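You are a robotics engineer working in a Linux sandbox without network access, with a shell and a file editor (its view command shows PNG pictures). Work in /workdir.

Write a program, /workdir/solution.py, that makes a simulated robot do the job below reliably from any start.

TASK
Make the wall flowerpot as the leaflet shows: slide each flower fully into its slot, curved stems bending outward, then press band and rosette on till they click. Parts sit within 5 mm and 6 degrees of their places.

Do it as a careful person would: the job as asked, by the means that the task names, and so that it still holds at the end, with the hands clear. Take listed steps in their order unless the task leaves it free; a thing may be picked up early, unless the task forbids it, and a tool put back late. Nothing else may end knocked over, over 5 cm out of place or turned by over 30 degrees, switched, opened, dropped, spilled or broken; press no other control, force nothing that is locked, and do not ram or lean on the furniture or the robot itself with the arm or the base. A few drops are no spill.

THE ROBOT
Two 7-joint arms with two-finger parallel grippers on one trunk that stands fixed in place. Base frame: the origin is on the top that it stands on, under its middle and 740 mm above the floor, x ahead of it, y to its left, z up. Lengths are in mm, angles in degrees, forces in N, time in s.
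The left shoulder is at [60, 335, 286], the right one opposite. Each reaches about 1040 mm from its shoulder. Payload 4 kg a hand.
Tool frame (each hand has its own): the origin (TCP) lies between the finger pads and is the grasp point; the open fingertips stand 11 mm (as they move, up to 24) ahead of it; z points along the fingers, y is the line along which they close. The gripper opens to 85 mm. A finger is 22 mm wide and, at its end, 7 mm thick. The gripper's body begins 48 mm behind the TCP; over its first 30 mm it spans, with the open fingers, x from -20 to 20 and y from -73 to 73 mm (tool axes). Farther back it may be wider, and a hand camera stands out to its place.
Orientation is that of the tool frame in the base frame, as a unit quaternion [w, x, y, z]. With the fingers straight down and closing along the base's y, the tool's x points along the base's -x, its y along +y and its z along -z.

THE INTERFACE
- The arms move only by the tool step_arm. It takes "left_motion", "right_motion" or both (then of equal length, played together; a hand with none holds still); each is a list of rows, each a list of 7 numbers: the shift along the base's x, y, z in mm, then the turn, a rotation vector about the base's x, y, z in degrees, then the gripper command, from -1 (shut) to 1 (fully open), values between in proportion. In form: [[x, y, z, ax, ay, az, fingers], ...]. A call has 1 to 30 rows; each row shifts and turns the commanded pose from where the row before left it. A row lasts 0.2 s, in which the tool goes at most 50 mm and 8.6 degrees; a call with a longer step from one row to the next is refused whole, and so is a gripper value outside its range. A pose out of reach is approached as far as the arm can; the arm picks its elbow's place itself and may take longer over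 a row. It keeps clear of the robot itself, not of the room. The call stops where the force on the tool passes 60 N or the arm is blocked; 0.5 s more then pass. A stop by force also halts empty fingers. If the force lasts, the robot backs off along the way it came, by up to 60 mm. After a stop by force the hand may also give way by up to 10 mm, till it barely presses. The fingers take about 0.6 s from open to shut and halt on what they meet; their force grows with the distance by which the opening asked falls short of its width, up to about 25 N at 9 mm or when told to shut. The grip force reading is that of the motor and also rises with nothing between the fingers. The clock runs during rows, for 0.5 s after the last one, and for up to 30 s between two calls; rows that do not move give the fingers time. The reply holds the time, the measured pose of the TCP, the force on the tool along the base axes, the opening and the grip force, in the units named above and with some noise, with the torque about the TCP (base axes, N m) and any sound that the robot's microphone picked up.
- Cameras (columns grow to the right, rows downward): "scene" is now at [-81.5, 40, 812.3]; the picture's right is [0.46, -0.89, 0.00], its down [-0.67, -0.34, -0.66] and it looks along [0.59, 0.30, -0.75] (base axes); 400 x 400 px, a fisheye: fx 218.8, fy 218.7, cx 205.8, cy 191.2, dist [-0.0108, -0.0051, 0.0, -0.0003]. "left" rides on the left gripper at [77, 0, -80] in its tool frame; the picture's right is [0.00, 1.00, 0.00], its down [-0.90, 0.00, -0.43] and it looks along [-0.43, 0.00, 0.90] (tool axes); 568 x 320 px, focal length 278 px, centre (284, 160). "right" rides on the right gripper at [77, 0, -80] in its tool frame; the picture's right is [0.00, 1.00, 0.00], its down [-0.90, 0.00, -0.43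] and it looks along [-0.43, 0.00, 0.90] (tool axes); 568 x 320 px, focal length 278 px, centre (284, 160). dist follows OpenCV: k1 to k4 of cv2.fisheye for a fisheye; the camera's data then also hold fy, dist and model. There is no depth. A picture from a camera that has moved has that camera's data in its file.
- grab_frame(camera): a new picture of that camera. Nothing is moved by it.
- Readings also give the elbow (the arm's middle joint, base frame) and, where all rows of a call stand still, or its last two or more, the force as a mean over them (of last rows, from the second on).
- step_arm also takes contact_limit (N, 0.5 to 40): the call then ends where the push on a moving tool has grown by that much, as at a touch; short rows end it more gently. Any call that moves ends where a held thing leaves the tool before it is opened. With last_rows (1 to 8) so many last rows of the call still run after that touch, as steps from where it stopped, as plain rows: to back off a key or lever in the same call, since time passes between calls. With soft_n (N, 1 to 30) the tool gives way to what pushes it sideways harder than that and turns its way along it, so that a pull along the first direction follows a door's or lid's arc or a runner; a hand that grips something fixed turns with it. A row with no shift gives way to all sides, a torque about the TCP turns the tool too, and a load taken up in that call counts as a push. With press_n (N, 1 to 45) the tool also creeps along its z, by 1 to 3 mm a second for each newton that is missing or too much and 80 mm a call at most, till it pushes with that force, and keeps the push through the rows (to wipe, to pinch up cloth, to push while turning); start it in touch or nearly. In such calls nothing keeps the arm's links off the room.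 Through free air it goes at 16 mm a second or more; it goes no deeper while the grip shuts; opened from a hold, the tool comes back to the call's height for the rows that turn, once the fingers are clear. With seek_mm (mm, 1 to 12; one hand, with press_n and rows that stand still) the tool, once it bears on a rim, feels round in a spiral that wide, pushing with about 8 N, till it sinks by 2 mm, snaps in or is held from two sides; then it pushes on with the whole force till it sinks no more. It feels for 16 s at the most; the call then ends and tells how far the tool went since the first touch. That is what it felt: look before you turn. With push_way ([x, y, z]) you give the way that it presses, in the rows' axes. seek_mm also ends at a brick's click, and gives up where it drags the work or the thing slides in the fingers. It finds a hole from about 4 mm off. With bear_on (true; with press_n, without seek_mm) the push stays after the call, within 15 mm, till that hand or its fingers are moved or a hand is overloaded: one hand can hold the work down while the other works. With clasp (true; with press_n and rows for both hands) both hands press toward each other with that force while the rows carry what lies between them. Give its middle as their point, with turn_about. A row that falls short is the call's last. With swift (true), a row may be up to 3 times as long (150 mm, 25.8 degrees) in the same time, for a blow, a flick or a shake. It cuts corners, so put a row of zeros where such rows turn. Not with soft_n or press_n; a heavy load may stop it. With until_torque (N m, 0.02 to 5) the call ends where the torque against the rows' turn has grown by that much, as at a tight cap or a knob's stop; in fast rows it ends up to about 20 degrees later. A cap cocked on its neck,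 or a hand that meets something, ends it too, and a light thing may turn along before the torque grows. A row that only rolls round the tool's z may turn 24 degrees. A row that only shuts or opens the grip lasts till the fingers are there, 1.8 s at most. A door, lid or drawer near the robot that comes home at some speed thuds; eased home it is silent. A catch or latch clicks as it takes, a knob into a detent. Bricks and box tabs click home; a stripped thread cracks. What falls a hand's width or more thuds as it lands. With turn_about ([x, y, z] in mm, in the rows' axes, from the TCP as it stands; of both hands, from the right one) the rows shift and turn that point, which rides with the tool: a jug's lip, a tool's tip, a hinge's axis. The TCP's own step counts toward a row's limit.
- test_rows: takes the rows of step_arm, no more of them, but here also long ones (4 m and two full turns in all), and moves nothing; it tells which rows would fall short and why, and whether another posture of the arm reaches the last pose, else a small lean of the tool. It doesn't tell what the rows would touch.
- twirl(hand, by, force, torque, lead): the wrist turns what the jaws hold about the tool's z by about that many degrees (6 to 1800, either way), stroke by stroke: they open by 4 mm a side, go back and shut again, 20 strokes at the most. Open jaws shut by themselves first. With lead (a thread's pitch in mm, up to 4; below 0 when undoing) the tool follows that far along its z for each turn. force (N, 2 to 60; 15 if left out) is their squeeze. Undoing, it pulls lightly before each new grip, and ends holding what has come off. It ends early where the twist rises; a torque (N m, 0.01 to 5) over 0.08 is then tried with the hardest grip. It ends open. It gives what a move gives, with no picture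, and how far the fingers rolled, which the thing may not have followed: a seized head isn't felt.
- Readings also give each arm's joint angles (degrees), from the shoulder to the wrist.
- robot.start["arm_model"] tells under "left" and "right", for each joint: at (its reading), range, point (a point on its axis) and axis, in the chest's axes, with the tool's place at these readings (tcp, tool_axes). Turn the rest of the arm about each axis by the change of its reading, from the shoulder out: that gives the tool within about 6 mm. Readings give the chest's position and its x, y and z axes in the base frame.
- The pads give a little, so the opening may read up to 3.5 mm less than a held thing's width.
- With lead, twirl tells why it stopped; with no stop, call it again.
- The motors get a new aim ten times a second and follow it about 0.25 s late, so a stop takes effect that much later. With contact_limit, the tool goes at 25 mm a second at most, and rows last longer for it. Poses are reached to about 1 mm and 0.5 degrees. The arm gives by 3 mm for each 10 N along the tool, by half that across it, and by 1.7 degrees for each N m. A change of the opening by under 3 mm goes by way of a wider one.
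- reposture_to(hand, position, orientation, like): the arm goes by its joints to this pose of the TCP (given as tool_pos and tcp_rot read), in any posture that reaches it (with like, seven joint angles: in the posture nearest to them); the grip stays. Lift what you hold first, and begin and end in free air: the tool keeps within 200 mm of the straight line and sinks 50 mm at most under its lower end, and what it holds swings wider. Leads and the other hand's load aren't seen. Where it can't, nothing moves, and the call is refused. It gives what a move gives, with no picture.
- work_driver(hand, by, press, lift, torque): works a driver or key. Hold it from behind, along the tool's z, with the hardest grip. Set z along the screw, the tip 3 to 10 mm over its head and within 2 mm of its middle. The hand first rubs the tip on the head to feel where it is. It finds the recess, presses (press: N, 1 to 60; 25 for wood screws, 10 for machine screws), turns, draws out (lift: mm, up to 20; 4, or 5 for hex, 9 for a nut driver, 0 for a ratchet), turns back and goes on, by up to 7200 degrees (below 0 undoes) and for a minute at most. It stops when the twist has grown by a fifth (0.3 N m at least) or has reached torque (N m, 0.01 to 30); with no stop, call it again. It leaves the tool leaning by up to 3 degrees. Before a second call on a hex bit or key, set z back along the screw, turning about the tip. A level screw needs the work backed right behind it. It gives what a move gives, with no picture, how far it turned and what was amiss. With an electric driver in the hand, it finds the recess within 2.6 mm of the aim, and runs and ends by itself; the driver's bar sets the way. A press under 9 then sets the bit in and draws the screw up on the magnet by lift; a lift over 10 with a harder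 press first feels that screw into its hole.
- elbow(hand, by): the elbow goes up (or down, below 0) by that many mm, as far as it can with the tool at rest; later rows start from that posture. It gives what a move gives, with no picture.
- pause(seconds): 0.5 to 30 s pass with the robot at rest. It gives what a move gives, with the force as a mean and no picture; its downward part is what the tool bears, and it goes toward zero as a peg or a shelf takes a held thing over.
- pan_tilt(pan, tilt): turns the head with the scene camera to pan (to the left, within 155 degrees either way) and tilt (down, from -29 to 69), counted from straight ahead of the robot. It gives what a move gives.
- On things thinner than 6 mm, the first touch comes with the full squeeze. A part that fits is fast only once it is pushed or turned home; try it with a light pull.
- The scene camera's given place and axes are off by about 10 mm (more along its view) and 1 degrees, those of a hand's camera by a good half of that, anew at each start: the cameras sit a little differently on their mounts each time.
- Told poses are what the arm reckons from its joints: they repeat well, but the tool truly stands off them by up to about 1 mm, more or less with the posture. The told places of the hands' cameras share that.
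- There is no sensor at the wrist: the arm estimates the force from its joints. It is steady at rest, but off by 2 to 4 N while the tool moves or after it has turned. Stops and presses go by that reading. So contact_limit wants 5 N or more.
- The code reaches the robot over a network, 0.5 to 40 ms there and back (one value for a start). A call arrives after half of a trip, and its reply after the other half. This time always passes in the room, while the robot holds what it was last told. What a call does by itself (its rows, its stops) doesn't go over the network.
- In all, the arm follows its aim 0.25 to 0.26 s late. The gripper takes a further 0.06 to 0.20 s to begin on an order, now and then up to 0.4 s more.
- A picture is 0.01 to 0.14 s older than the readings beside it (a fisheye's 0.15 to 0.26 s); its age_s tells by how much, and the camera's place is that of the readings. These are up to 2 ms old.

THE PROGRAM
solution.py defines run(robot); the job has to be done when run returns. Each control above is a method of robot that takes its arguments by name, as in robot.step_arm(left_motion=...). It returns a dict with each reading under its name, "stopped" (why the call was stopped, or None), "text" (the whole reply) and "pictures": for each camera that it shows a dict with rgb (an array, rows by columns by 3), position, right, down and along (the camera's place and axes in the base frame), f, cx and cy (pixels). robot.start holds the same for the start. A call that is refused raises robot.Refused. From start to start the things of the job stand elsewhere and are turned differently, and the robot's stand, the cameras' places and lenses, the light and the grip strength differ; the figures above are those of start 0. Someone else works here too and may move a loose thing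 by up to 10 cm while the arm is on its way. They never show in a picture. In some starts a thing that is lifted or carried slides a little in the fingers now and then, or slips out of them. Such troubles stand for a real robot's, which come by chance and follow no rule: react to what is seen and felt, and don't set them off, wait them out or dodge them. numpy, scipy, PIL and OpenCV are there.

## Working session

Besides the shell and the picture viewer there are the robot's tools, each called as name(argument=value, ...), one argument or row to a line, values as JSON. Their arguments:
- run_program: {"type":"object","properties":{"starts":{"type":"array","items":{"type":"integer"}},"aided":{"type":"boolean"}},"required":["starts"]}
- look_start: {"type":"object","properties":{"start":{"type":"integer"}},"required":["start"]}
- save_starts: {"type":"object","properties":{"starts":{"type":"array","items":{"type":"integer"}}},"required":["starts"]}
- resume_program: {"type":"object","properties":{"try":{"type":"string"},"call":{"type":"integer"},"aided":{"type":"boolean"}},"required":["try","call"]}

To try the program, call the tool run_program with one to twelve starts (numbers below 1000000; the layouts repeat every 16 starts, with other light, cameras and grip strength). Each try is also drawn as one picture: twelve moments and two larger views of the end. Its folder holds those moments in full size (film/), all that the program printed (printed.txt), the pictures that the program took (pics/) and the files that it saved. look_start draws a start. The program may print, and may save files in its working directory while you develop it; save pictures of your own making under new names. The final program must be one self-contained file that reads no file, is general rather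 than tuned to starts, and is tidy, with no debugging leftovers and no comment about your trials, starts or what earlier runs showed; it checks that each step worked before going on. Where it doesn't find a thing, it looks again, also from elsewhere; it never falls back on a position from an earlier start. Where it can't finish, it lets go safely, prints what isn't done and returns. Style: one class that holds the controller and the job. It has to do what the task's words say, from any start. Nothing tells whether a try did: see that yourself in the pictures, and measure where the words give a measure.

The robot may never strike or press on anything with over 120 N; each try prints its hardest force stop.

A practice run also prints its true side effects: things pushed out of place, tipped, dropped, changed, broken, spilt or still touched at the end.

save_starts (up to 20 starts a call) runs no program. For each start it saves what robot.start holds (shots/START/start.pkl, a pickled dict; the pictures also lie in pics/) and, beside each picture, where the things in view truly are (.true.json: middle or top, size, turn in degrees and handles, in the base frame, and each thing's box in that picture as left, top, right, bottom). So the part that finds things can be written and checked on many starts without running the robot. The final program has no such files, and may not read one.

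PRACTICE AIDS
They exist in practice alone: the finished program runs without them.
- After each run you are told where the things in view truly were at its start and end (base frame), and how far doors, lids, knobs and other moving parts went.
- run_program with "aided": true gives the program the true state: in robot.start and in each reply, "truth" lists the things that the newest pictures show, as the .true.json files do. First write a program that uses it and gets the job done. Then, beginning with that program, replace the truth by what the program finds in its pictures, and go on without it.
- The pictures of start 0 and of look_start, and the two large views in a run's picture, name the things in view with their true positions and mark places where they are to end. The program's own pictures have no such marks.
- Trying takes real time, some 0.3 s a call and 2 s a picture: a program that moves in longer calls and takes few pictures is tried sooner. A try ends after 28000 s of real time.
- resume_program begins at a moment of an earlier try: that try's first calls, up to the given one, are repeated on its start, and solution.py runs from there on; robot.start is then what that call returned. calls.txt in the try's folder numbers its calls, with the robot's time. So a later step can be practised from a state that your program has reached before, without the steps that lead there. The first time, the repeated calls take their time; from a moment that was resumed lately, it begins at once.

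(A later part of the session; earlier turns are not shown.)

View /tmp/sc0.png

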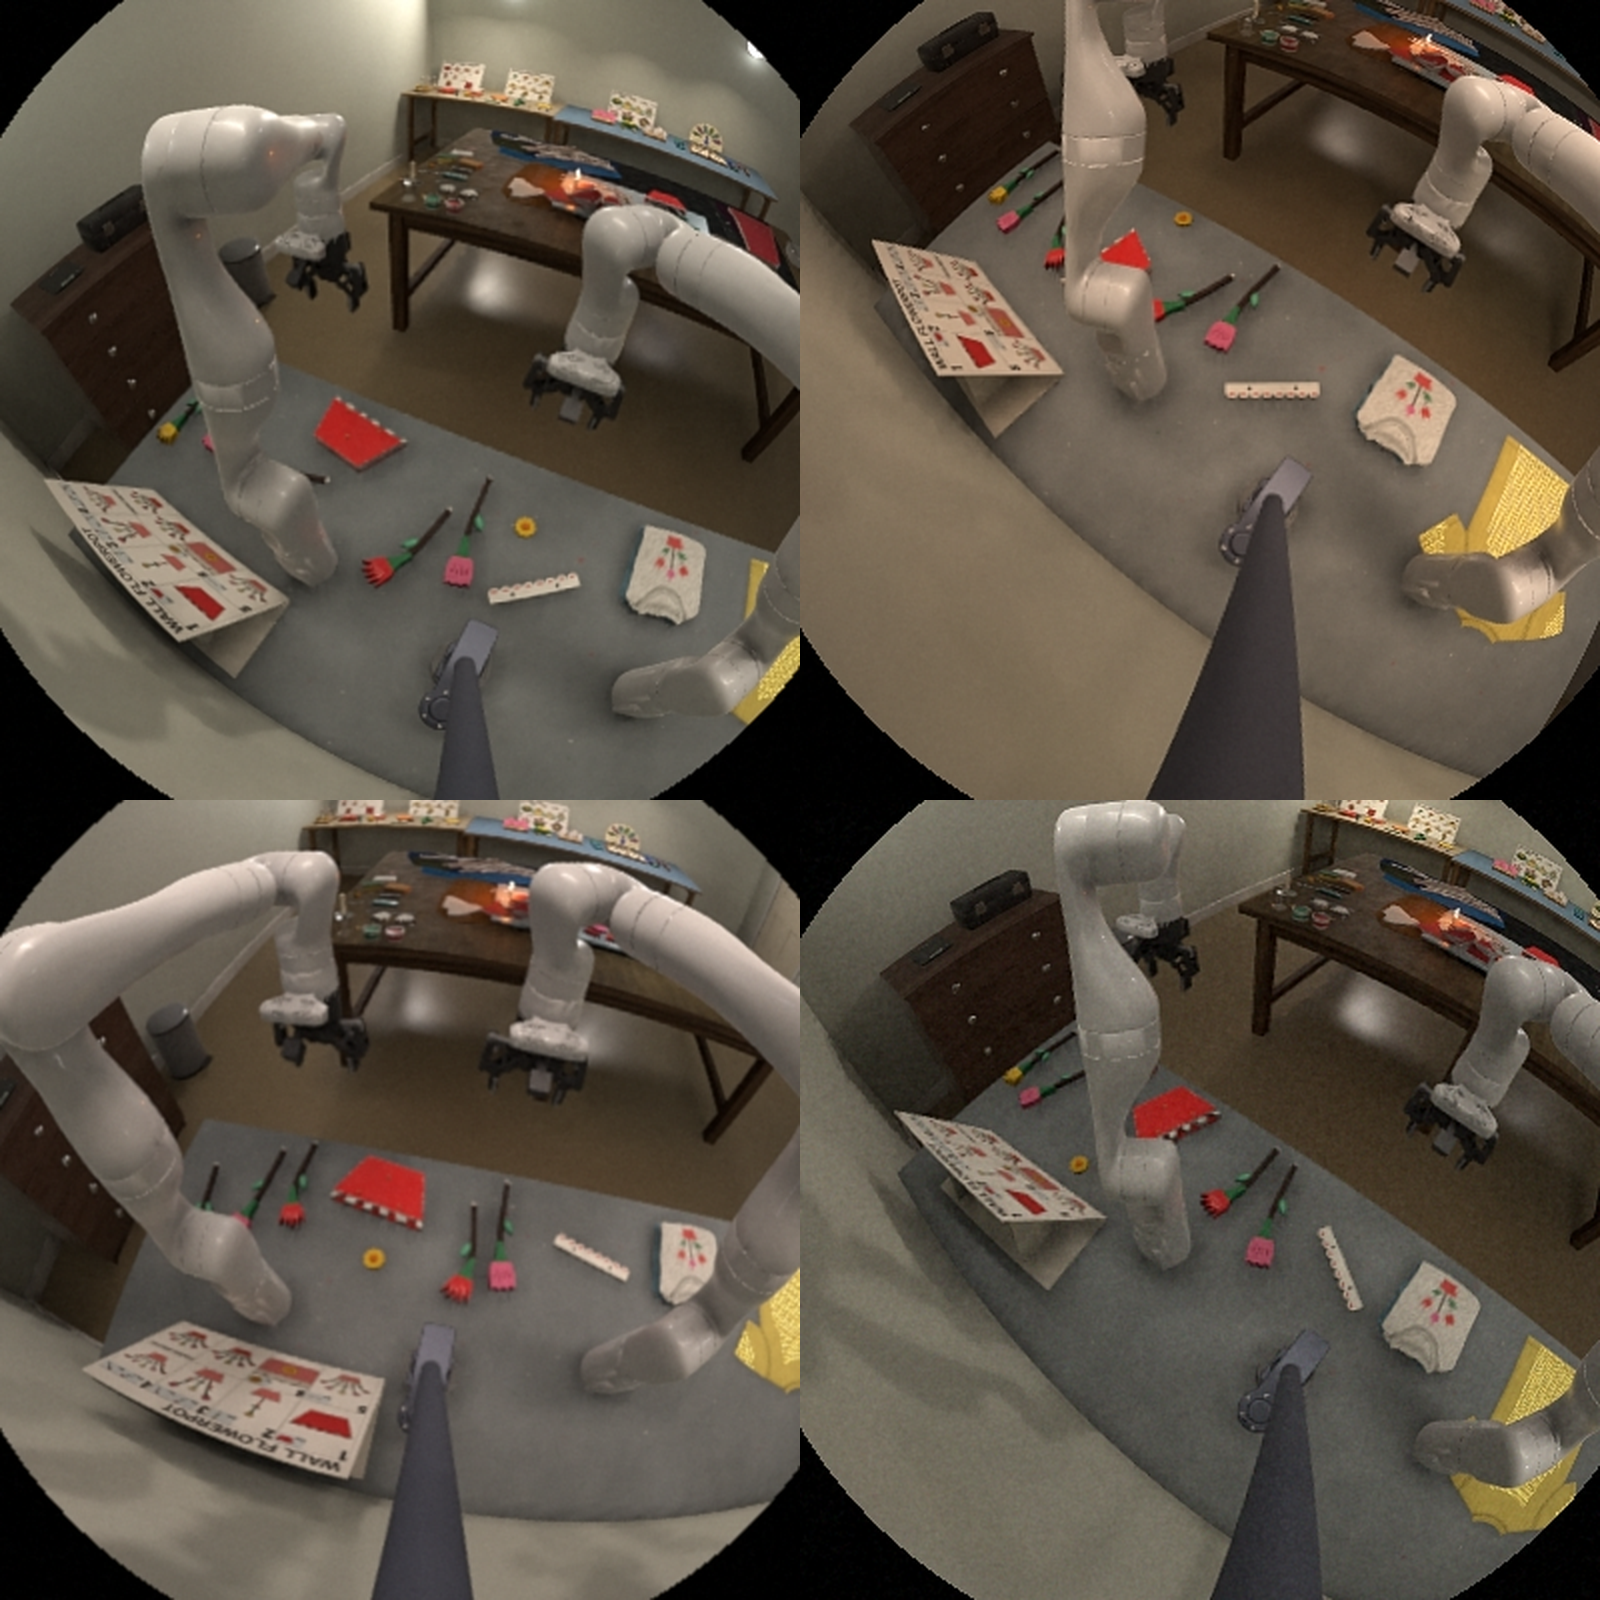

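View /tmp/sc1.png

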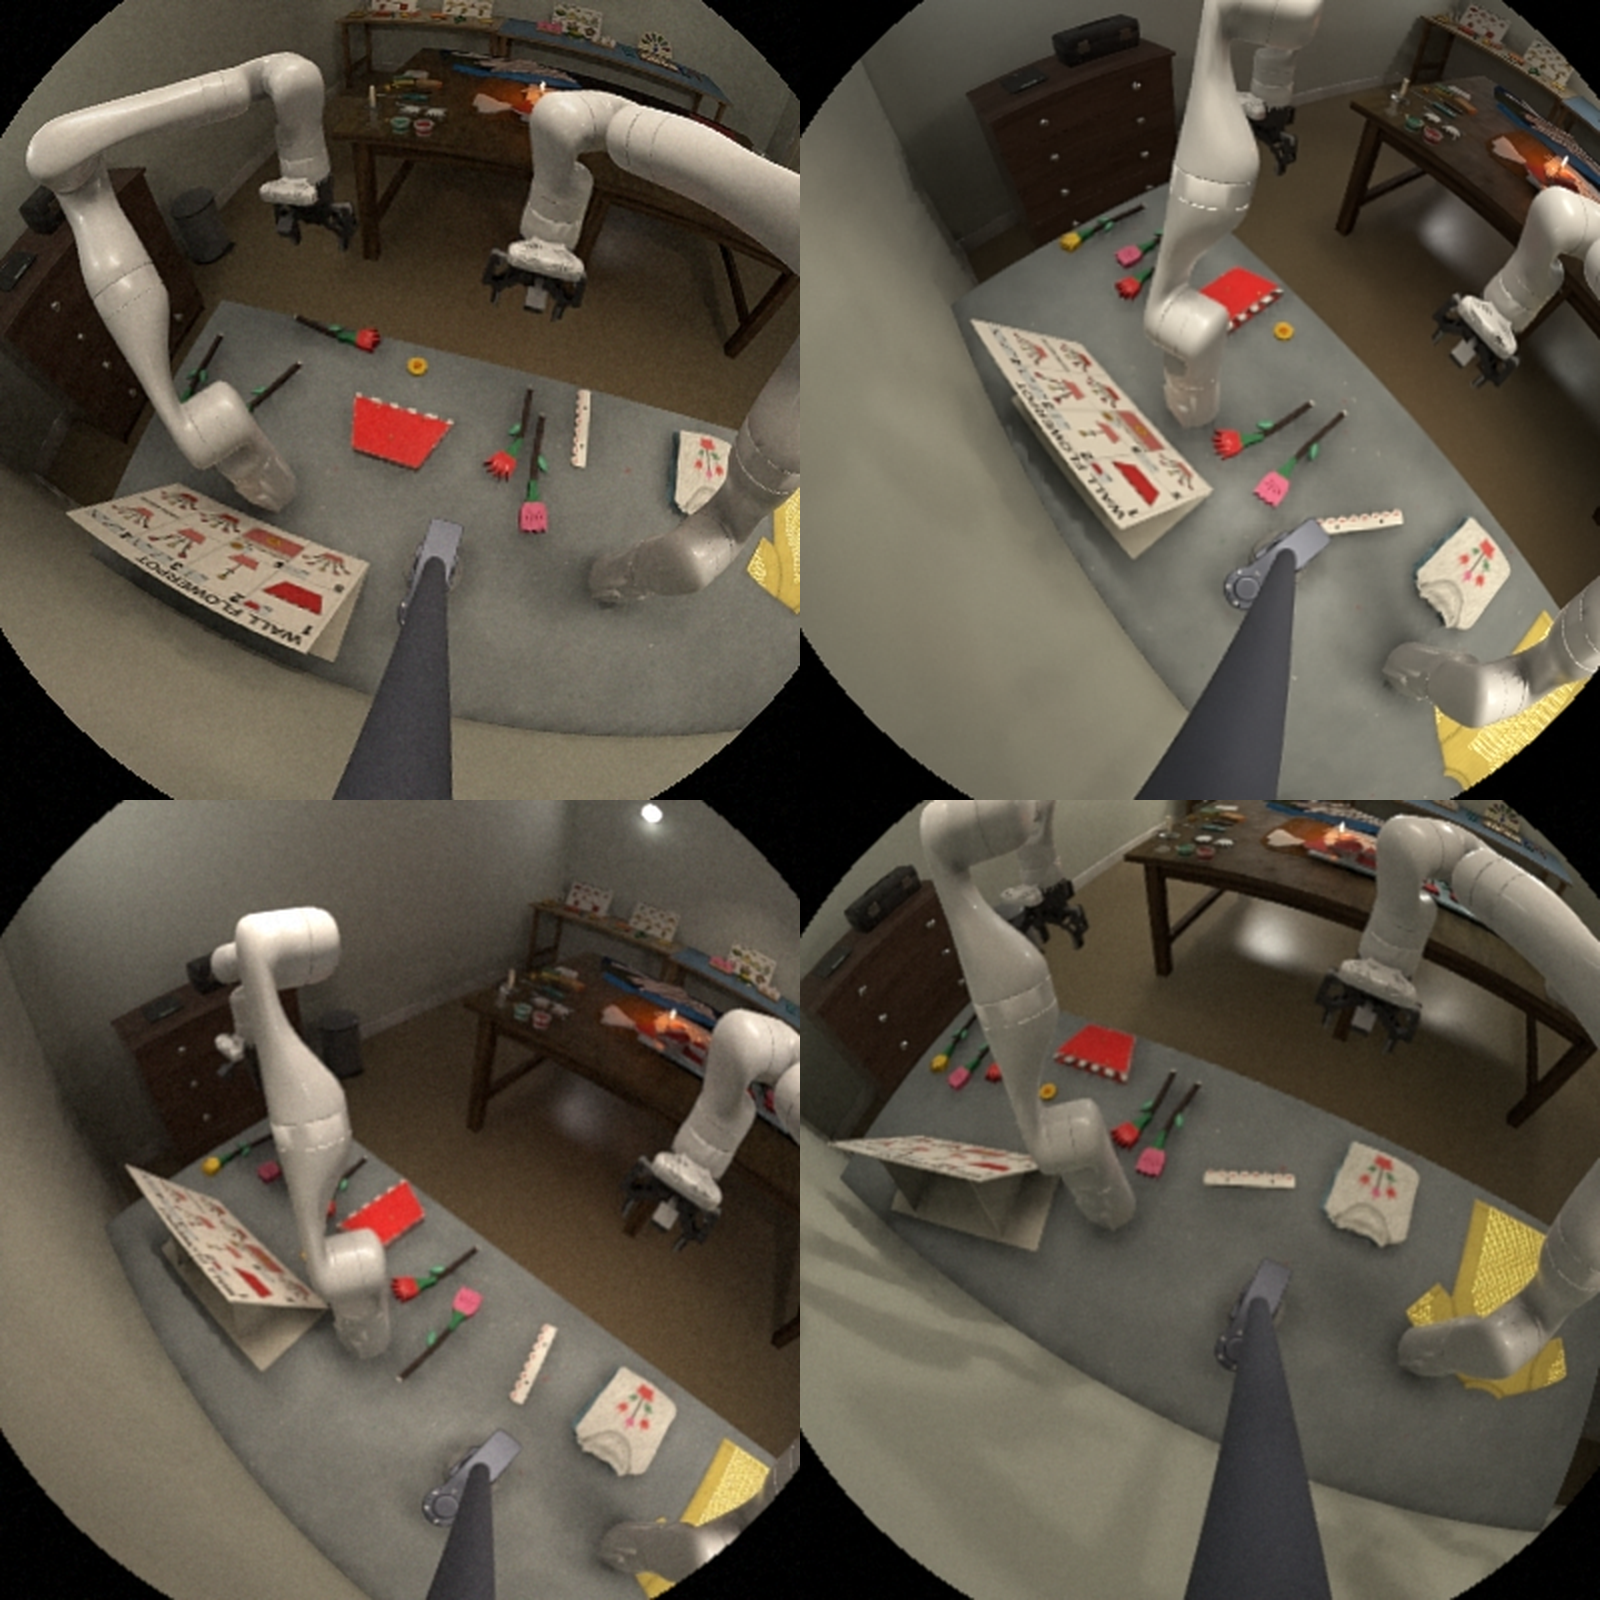

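View /tmp/sc2.png

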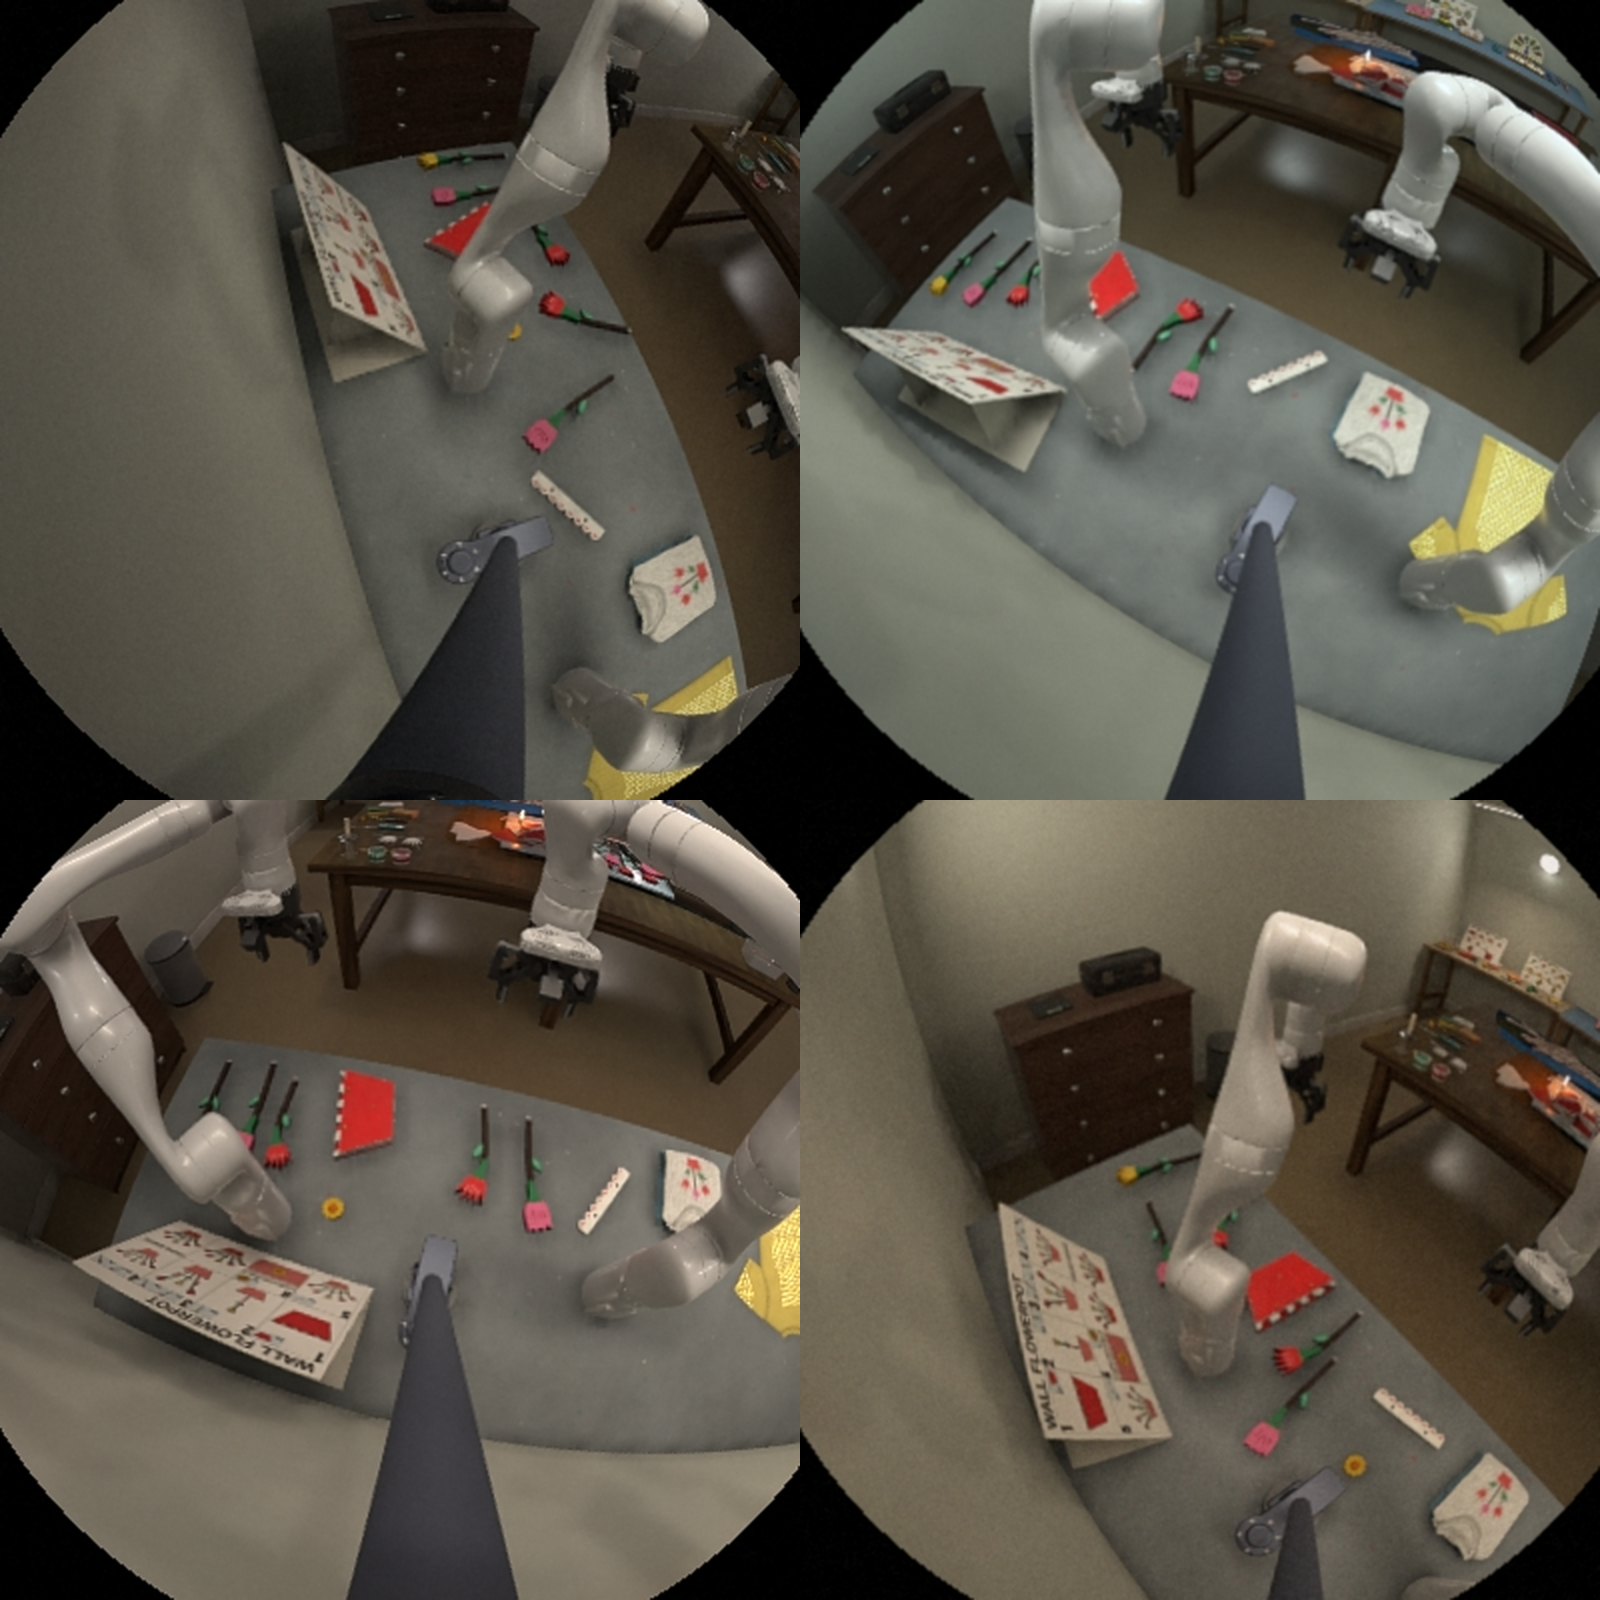

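View /tmp/sc3.png

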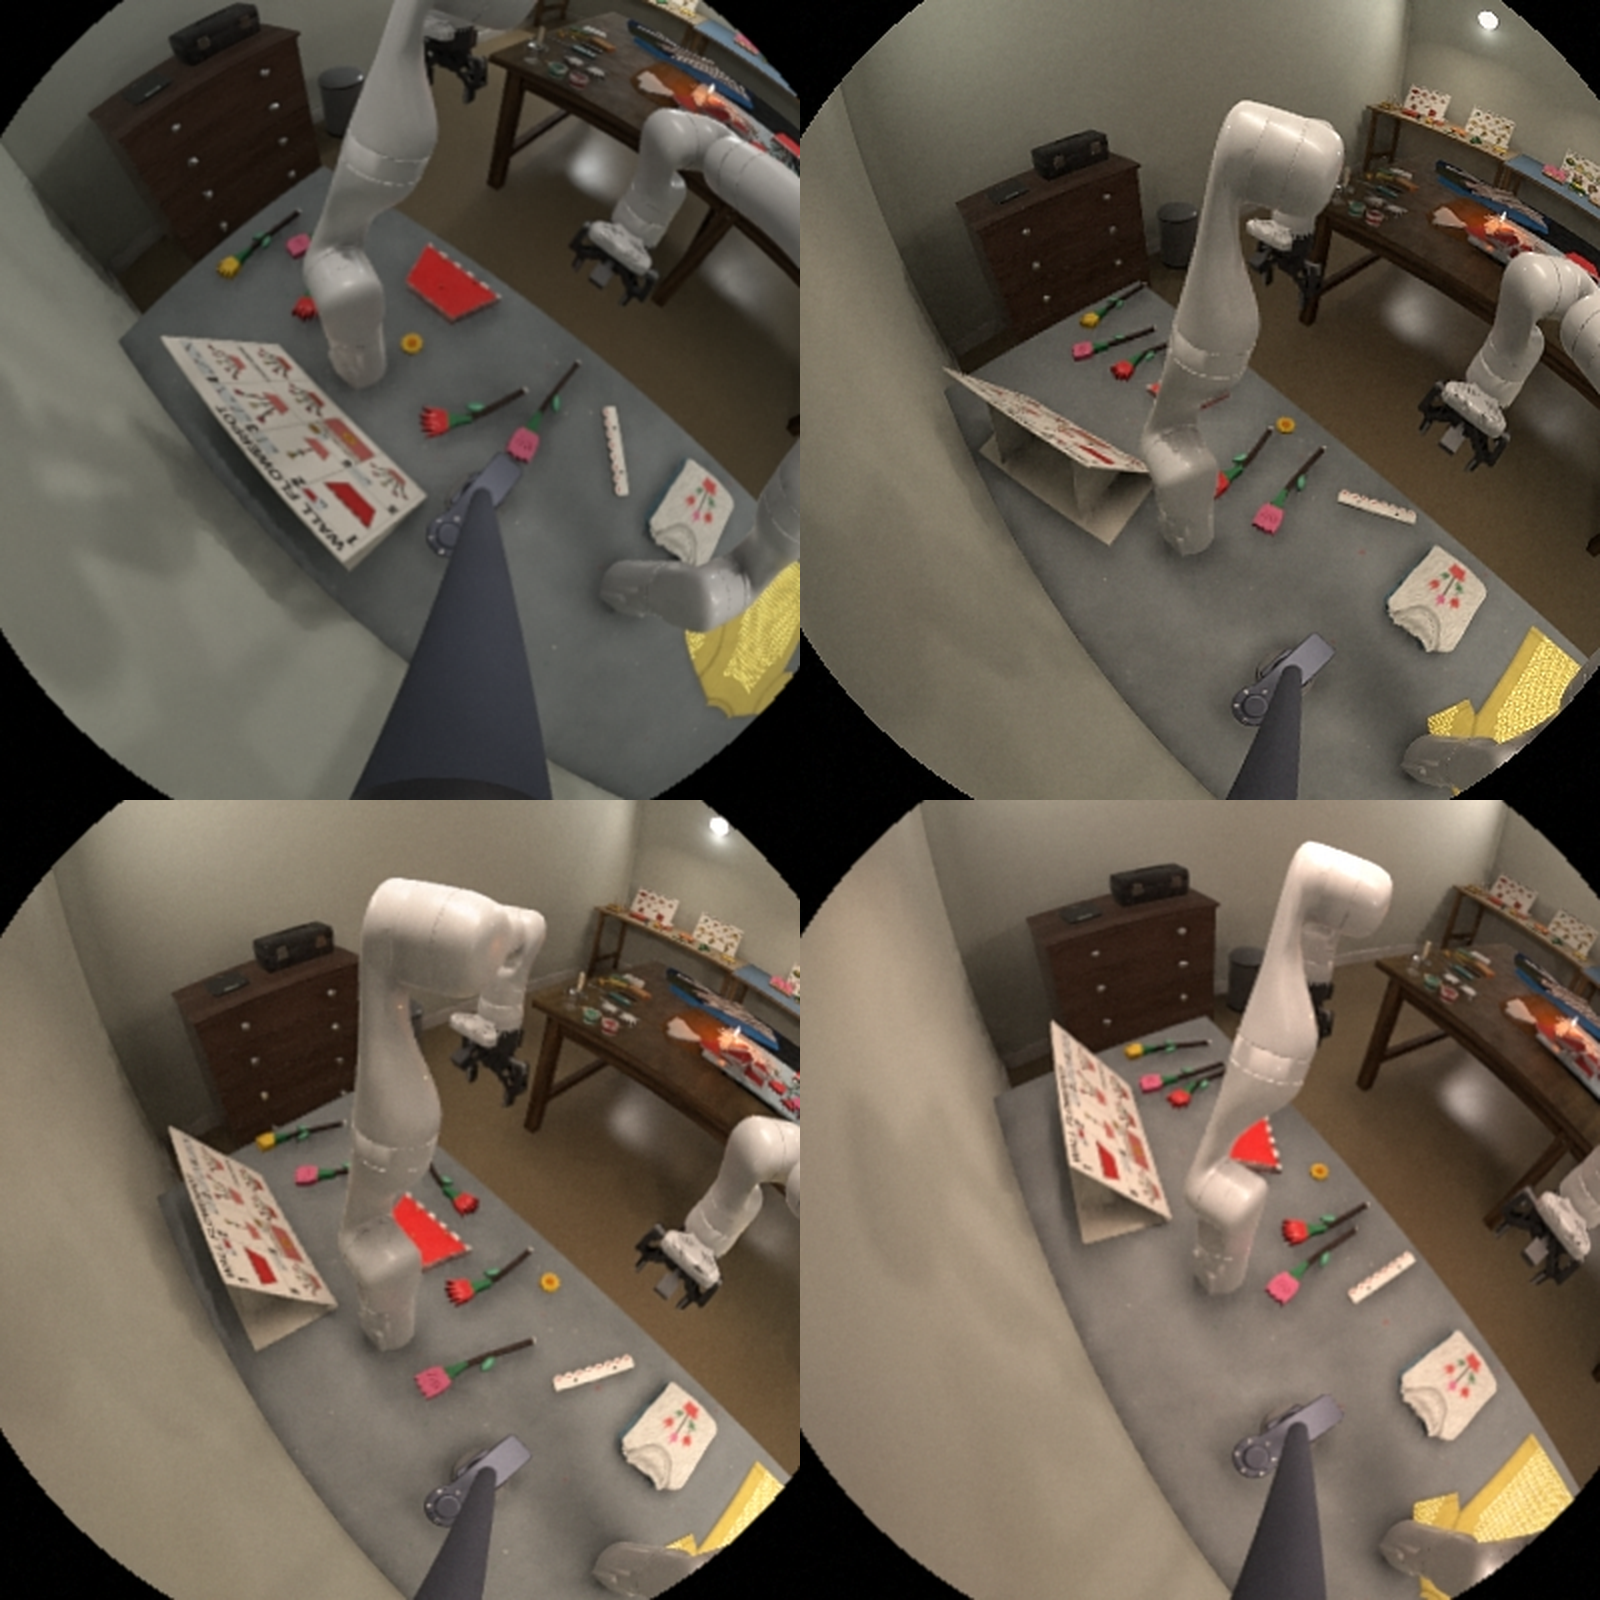

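```bash
mkdir -p /workdir/dev && cd /workdir && cat > dev/xlib.py <<'EOF'
import numpy as np, cv2, json, pickle, math
from scipy.spatial.transform import Rotation as Rot

def q2R(q): return Rot.from_quat([q[1],q[2],q[3],q[0]]).as_matrix()
def R2q(R):
    x,y,z,w=Rot.from_matrix(R).as_quat(); return [float(w),float(x),float(y),float(z)]
def Rz(d): return Rot.from_euler('z',d,degrees=True).as_matrix()
def Ry(d): return Rot.from_euler('y',d,degrees=True).as_matrix()
def Rx(d): return Rot.from_euler('x',d,degrees=True).as_matrix()
DOWN=np.diag([-1.,1,-1])
CAMP=np.array([77.,0,-80])
CAMR=np.array([[0,1,0],[-0.9024,0,-0.4308],[-0.4308,0,0.9024]]).T  # cols right,down,along in tool
class X:
    def __init__(s,robot):
        s.r=robot; s.last=robot.start; s.g={'left':1,'right':1}; s.n=0; s.log=[]
    def pose(s,h): return np.array(s.last[h+'_tool_pos'],float), q2R(s.last[h+'_tcp_rot'])
    def rows(s,h,p,R=None,g=None,step=45,astep=8,n=None):
        p0,R0=s.pose(h)
        if R is None: R=R0
        d=np.array(p,float)-p0; rv=Rot.from_matrix(R@R0.T).as_rotvec(degrees=True)
        n=n or max(1,int(math.ceil(max(np.linalg.norm(d)/step,np.linalg.norm(rv)/astep))))
        if g is not None: s.g[h]=g
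        return [[*map(float,d/n),*map(float,rv/n),s.g[h]]]*n
    def go(s,h,p,R=None,g=None,step=45,astep=8,n=None,**kw):
        rows=s.rows(h,p,R,g,step,astep,n)
        for i in range(0,len(rows),30):
            s.last=s.r.step_arm(**{h+'_motion':rows[i:i+30]},**kw)
            if s.last['stopped']: break
        s.show(h); return s.last
    def show(s,h):
        L=s.last
        print(h,'t',L['clock'],'p',L[h+'_tool_pos'],'q',L[h+'_tcp_rot'],'F',L[h+'_wrist_force'],'T',L[h+'_torque'],'op',L[h+'_opening'],'gf',L[h+'_grip_force'],'J',L[h+'_joint angles'],'stop',L['stopped'],[l for l in L['text'].split('\n') if 'sound' in l.lower()])
    def grip(s,h,g,n=1):
        s.g[h]=g; s.last=s.r.step_arm(**{h+'_motion':[[0,0,0,0,0,0,g]]*n}); s.show(h)
    def cam_pose(s,target,dist,az,el,flip=False):
        # camera looks at target from azimuth az, elevation el
        a=-np.array([math.cos(math.radians(el))*math.cos(math.radians(az)),math.cos(math.radians(el))*math.sin(math.radians(az)),math.sin(math.radians(el))])
        r=np.array([math.sin(math.radians(az)),-math.cos(math.radians(az)),0.])
        if flip: r=-r
        d=np.cross(a,r); C=np.array([r,d,a]).T
        R=C@CAMR.T; R=Rot.from_matrix(R).as_matrix()
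        c=np.array(target,float)-a*dist
        return c-R@CAMP,R
    def snap(s,cam,name):
        o=s.r.grab_frame(camera=cam); p=o['pictures'][cam]
        cv2.imwrite(name+'.png',p['rgb'][:,:,::-1])
        pickle.dump({'pic':p,'truth':o.get('truth'),'state':{k:v for k,v in s.last.items() if k!='pictures'}},open(name+'.pkl','wb'))
        return o
EOF
cat > dev/e1.py <<'EOF'
def run(robot):
    x=X(robot)
    print(robot.start.get('truth'))
    print([a for a in dir(robot) if not a.startswith('__')])
    x.show('left')
    o=x.go('left',[300,640,330])
    print(o['text']); print(o.keys(), o['pictures'].keys())
    p,R=x.cam_pose([-60,628,135],330,4,38)
    print(p,R)
    for yaw in (90,-90):
        rows=[[0,0,0,0,0,yaw*2/30,1]]*30
        o=robot.test_rows(left_motion=rows); print(o.keys(), o['text'])
    try:
        o=robot.reposture_to(hand='left',position=list(map(float,p)),orientation=R2q(R)); x.last=o; print(o['text'])
    except robot.Refused as e: print('refused',e)
    x.snap('left','leaf0')
    k=1
    for zz,xx in ((190,-100),(75,-20)):
        for yy in (490,580,680,770):
            p,R=x.cam_pose([xx-(yy-628)*0.07,yy,zz],190,4,42)
            x.go('left',p,R)
            x.snap('left',f'leaf{k}'); k+=1
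    x.snap('scene','sc')
EOF
cat dev/xlib.py dev/e1.py > solution.py
```

```text
(no output)
```

run_program(
  starts=[6],
  aided=true,
)

```text
start 6: the program ran to its end; ended at 23 s after 22 calls; force stops 0; side effects: none; picture: runs/003_start6/film.png
truly, at the start (base frame, mm): slotted flowerpot middle [281.0, 504.0, 19.0], turned -4.0 degrees; aster stem middle [273.0, 637.0, 11.0], turned 98.0 degrees; tulip stem middle [158.0, 238.0, 11.0], turned -90.0 degrees; aster stem middle [151.0, 947.0, 11.0], turned 82.0 degrees; tulip stem middle [253.0, 834.0, 11.0], turned 96.0 degrees; aster stem middle [262.0, 342.0, 11.0], turned 85.0 degrees; scalloped rim band middle [240.0, 52.0, 6.0], turned -166.0 degrees; foam rosette middle [98.0, 553.0, 8.0], turned 134.0 degrees; leaflet middle [-67.0, 628.0, 133.0], turned 94.0 degrees; folded white t-shirt middle [251.0, -175.0, 30.0], turned 91.0 degrees; folded blue t-shirt middle [256.0, -169.0, 10.0], turned 89.0 degrees
truly, at the end (base frame, mm): slotted flowerpot middle [281.0, 504.0, 19.0], turned -4.0 degrees; aster stem middle [273.0, 637.0, 11.0], turned 98.0 degrees; tulip stem middle [158.0, 238.0, 11.0], turned -90.0 degrees; aster stem middle [151.0, 947.0, 11.0], turned 82.0 degrees; aster stem middle [262.0, 342.0, 11.0], turned 85.0 degrees; scalloped rim band middle [240.0, 52.0, 6.0], turned -166.0 degrees; leaflet middle [-67.0, 628.0, 133.0], turned 94.0 degrees; folded white t-shirt middle [251.0, -175.0, 30.0], turned 91.0 degrees; folded blue t-shirt middle [256.0, -169.0, 10.0], turned 89.0 degrees
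hort', 'truth', 'pictures']) left hand would fall short: row 20, 21, 22, 23, 24, 25, 26, 27, 28, 29, 30 (row 20: joint 6, 7 at its end (1 is at the shoulder); short by 1.0 mm and 6.0 degrees; another posture of the arm reaches the last pose)
dict_keys(['stopped', 'text', 'every row is in reach', 'truth', 'pictures']) every row is in reach
clock: 11.0
left_tool_pos: [95.6, 638.7, 300.9]
left_tcp_rot: [0.008, 0.972, 0.036, -0.231]
left_wrist_force: [3.1, 1.6, 1.3]
left_torque: [-0.42, 0.12, 0.71]
left_opening: 85.1
left_grip_force: 0.1
left_joint angles: [-79.6, 11.4, -21.7, 102.3, 25.6, 84.6, 47.0]
left_elbow: [68.8, 410.1, 699.1]
right_tool_pos: [375.0, 31.0, 353.8]
right_tcp_rot: [0.0, 0.001, 1.0, 0.0]
right_wrist_force: [0.6, 0.0, 0.7]
right_torque: [-0.04, 0.08, -0.08]
right_opening: 85.1
right_grip_force: 0.0
right_joint angles: [48.3, 23.1, -0.6, 68.7, 0.2, 88.3, 131.0]
right_elbow: [173.9, -210.0, 673.0]
chest position: [0.1, -0.1, 285.6]
chest axes: [[1.0, 0.0, 0.0], [0.0, 1.0, 0.0], [0.0, 0.0, 1.0]]
head pan, tilt: [44.1, 49.7]
left t 12.7 p [-51.2, 492.8, 272.4] q [0.008, 0.98, 0.03, -0.194] F [3.6, 3.1, 1.7] T [-0.5, 0.2, 0.76] op 85.1 gf 0.1 J [-95.6, -15.7, -5.2, 130.4, 22.6, 68.2, 78.0] stop None []
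left t 13.9 p [-57.9, 583.3, 273.1] q [0.009, 0.98, 0.036, -0.193] F [3.0, 3.4, 1.8] T [-0.64, -0.14, 0.88] op 85.1 gf 0.1 J [-94.1, -2.0, -3.5, 119.8, 24.3, 65.9, 75.7] stop None []
left t 15.1 p [-63.7, 682.8, 272.3] q [0.005, 0.98, 0.036, -0.196] F [4.4, 2.9, 0.4] T [-0.5, 0.32, 0.78] op 85.1 gf 0.0 J [-95.5, 11.1, -5.4, 105.6, 25.7, 67.1, 75.2] stop None []
left t 16.3 p [-70.5, 772.4, 273.4] q [0.005, 0.98, 0.036, -0.195] F [3.5, 2.3, 2.7] T [-0.54, 0.0, 0.82] op 85.1 gf 0.0 J [-94.4, 22.3, -3.8, 89.5, 25.4, 71.3, 77.8] stop None []
left t 18.4 p [28.1, 491.7, 157.4] q [0.004, 0.98, 0.03, -0.196] F [3.1, 3.7, 1.7] T [-0.74, 0.13, 0.96] op 85.1 gf 0.2 J [-74.6, 2.8, -12.0, 144.2, 27.2, 48.4, 38.0] stop None []
left t 19.6 p [23.1, 584.1, 156.9] q [0.012, 0.981, 0.037, -0.192] F [3.0, 2.1, 2.7] T [-0.38, -0.07, 0.72] op 85.1 gf 0.0 J [-83.6, 13.0, -11.7, 130.8, 30.4, 50.1, 45.1] stop None []
left t 21.6 p [16.8, 682.4, 158.1] q [0.005, 0.98, 0.032, -0.195] F [4.6, 1.7, 2.0] T [-0.46, 0.23, 0.77] op 85.1 gf 0.1 J [-85.1, 22.1, -8.7, 115.8, 31.5, 53.6, 51.6] stop None []
left t 22.8 p [9.0, 772.3, 157.4] q [0.009, 0.98, 0.036, -0.194] F [3.1, 1.9, 2.4] T [-0.51, 0.03, 0.73] op 85.1 gf 0.2 J [-87.9, 31.5, -9.0, 98.9, 30.8, 60.0, 57.6] stop None []
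```

```bash
cd /workdir/runs/003_start6; ls . pics; head -c 5000 printed.txt; cat calls.txt | head -30
```

```text
.:
calls.txt
film
film.png
leaf0.pkl
leaf0.png
leaf1.pkl
leaf1.png
leaf2.pkl
leaf2.png
leaf3.pkl
leaf3.png
leaf4.pkl
leaf4.png
leaf5.pkl
leaf5.png
leaf6.pkl
leaf6.png
leaf7.pkl
leaf7.png
leaf8.pkl
leaf8.png
pics
printed.txt
sc.pkl
sc.png
solution.py

pics:
000_left.json
000_left.png
000_right.json
000_right.png
000_scene.json
000_scene.png
006_left.json
006_left.png
008_left.json
008_left.png
010_left.json
010_left.png
012_left.json
012_left.png
015_left.json
015_left.png
017_left.json
017_left.png
019_left.json
019_left.png
022_left.json
022_left.png
024_left.json
024_left.png
025_scene.json
025_scene.png
[{'name': 'slotted flowerpot', 'centre': [281.0, 504.0, 19.0], 'size': [204.0, 115.0, 38.0], 'yaw': -4.0, 'tilt': 0, 'foot_top_z': [0.0, 38.0]}, {'name': 'aster stem', 'centre': [273.0, 637.0, 11.0], 'size': [65.0, 213.0, 22.0], 'yaw': 98.0, 'tilt': 0, 'foot_top_z': [0.0, 22.0]}, {'name': 'tulip stem', 'centre': [158.0, 238.0, 11.0], 'size': [54.0, 243.0, 22.0], 'yaw': -90.0, 'tilt': 0, 'foot_top_z': [0.0, 22.0]}, {'name': 'aster stem', 'centre': [151.0, 947.0, 11.0], 'size': [56.0, 250.0, 22.0], 'yaw': 82.0, 'tilt': 0, 'foot_top_z': [0.0, 22.0]}, {'name': 'tulip stem', 'centre': [253.0, 834.0, 11.0], 'size': [53.0, 243.0, 22.0], 'yaw': 96.0, 'tilt': 0, 'foot_top_z': [0.0, 22.0]}, {'name': 'aster stem', 'centre': [262.0, 342.0, 11.0], 'size': [67.0, 214.0, 22.0], 'yaw': 85.0, 'tilt': 0, 'foot_top_z': [0.0, 22.0]}, {'name': 'scalloped rim band', 'centre': [240.0, 52.0, 6.0], 'size': [176.0, 26.0, 12.0], 'yaw': -166.0, 'tilt': 0, 'foot_top_z': [0.0, 12.0]}, {'name': 'foam rosette', 'centre': [98.0, 553.0, 8.0], 'size': [41.0, 39.0, 16.0], 'yaw': 134.0, 'tilt':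 0, 'foot_top_z': [0.0, 16.0]}, {'name': 'leaflet', 'centre': [-67.0, 628.0, 133.0], 'size': [420.0, 193.0, 265.0], 'yaw': 94.0, 'tilt': 0, 'foot_top_z': [0.0, 265.0]}, {'name': 'folded white t-shirt', 'centre': [251.0, -175.0, 30.0], 'size': [180.0, 199.0, 20.0], 'yaw': 91.0, 'tilt': 0, 'foot_top_z': [18.0, 43.0]}, {'name': 'folded blue t-shirt', 'centre': [256.0, -169.0, 10.0], 'size': [180.0, 199.0, 20.0], 'yaw': 89.0, 'tilt': 0, 'foot_top_z': [-2.0, 22.0]}]
['Refused', '_answer', '_n', 'start']
left t 0.0 p [205.1, 781.2, 265.0] q [0.0, 0.0, 1.0, 0.0] F [0.0, 0.0, 0.0] T [0.0, 0.0, 0.0] op 85.1 gf 0.0 J [-62.2, 24.5, 15.3, 83.5, -6.6, 72.9, -101.9] stop None []
left t 1.5 p [300.3, 639.1, 330.5] q [-0.001, 0.0, 1.0, 0.003] F [1.4, 0.1, -0.1] T [-0.09, 0.27, -0.07] op 85.1 gf 0.1 J [-42.5, 11.1, 12.0, 89.9, -2.1, 79.2, -125.4] stop None []
clock: 1.5
left_tool_pos: [300.3, 639.1, 330.5]
left_tcp_rot: [-0.001, 0.0, 1.0, 0.003]
left_wrist_force: [1.4, 0.1, -0.1]
left_torque: [-0.09, 0.27, -0.07]
left_opening: 85.1
left_grip_force: 0.1
left_joint angles: [-42.5, 11.1, 12.0, 89.9, -2.1, 79.2, -125.4]
left_elbow: [117.1, 389.0, 698.9]
right_tool_pos: [375.1, 31.0, 353.6]
right_tcp_rot: [-0.001, 0.001, 1.0, -0.001]
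right_wrist_force: [0.0, 0.7, 0.4]
right_torque: [-0.13, 0.0, 0.02]
right_opening: 85.1
right_grip_force: 0.1
right_joint angles: [48.4, 23.1, -0.6, 68.6, 0.2, 88.3, 131.0]
right_elbow: [173.9, -210.0, 673.0]
left joints allow a turn about the tool's z of: [310.0, -50.0]
chest position: [0.1, -0.1, 285.6]
chest axes: [[1.0, 0.0, 0.0], [0.0, 1.0, 0.0], [0.0, 0.0, 1.0]]
head pan, tilt: [44.1, 49.7]
dict_keys(['stopped', 'text', 'clock', 'left_tool_pos', 'left_tcp_rot', 'left_wrist_force', 'left_torque', 'left_opening', 'left_grip_force', 'left_joint angles', 'left_elbow', 'right_tool_pos', 'right_tcp_rot', 'right_wrist_force', 'right_torque', 'right_opening', 'right_grip_force', 'right_joint angles', 'right_elbow', "left joints allow a turn about the tool's z of", 'chest position', 'chest axes', 'head pan, tilt', 'truth', 'pictures']) dict_keys([])
[ 95.07179526 638.84367626 300.89514911] [[ 8.92905873e-01  6.97564737e-02 -4.44806852e-01]
 [ 6.24380611e-02 -9.97564050e-01 -3.11039251e-02]
 [-4.45893025e-01 -1.87350135e-16 -8.95086258e-01]]
dict_keys(['stopped', 'text', 'left hand would fall short', 'truth', 'pictures']) left hand would fall short: row 20, 21, 22, 23, 24, 25, 26, 27, 28, 29, 30 (row 20: joint 6, 7 at its end (1 is at the shoulder); short by 1.0 mm and 6.0 degrees; another posture of the arm reaches the last pose)
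dict_keys(['stopped', 'text', 'every row is in reach', 'truth', 'pictures']) every row is in reach
clock: 11.0
left_tool_pos: [95.6, 638.7, 300.9]
left_tcp_rot: [0.008, 0.972, 0.036, -0.231]
left_wrist_force: [3.1, 1.6, 1.3]
left_torque: [-0.42, 0.12, 0.71]
left_opening: 85.1
left_grip_force: 0.1
left_joint angles: [-79.6, 11.4, -21.7, 102.3, 25.6, 84.6, 47.0]
left_elbow: [68.8, 410.1, 699.1]
right_tool_pos: [375.0, 31.0, 353.8]
right_tcp_rot: [0.0, 0.001, 1.0, 0.0]
right_wrist_force: [0.6, 0.0, 0.7]
right_torque: [-0.04, 0.08, -0.08]
right_opening: 85.1
right_grip_force: 0.0
right_joint angles: [48.3, 23.1, -0.6, 68.7, 0.2, 88.3, 131.0]
right_elbow: [173.9, -210.0, 673.0]
chest position: [0.1, -0.1, 285.6]
chest axes: [[1.0, 0.0, 0.0], [0.0, 1.0, 0.0], [0.0, 0.0, 1.0]]
head pan, tilt: [44.1, 49.7]
left t 12.7 p [-51.2, 492.8, 272.4] q [0.008, 0.98, 0.03, -0.194] F [3.6, 3.1, 1.7] T [-0.5, 0.2, 0.76] op 85.1 gf 0.1 J [-95.6, -15.7, -5.2, 130.4, 22.6, 68.2, 78.0] stop None []
left t 13.9 p [-57.9, 583.3, 273.1] q [0.009, 0.98, 0.036, -0.193] F [3.0, 3.4, 1.8] T [-0.64, -0.14, 0.88] op 85.1 gf 0.1 J [-94.1, -2.0, -3.5, 119.8, 24.3, 65.9, 75.7] stop None []
left t 15.1 p [-63.7, 682.8, 272.3] q [0.005, 0.98, 0.036, -0.196] F [4.4, 2.9, 0.4] T [-0.5, 0.32, 0.78] op 85.1 gf 0.0 J [-95.5, 11.1, -5.4, 105.6, 25.7, 67.1, 75.2] stop1 1.5 s step_arm
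2 1.6 s test_rows
3 1.6 s test_rows
4 11.0 s reposture_to
5 11.0 s grab_frame
6 12.7 s step_arm
7 12.8 s grab_frame
8 13.9 s step_arm
9 13.9 s grab_frame
10 15.1 s step_arm
11 15.1 s grab_frame
12 16.3 s step_arm
13 16.3 s grab_frame
14 18.4 s step_arm
15 18.5 s grab_frame
16 19.6 s step_arm
17 19.7 s grab_frame
18 21.6 s step_arm
19 21.6 s grab_frame
20 22.8 s step_arm
21 22.8 s grab_frame
22 22.8 s grab_frame
```

```bash
cd /workdir/runs/003_start6; python3 -c "
from PIL import Image
W=Image.new('RGB',(568*3,320*3))
for i in range(9):
    W.paste(Image.open(f'leaf{i}.png').rotate(180),((i%3)*568,(i//3)*320))
W.save('/tmp/a.png')"
```

```text
(no output)
```

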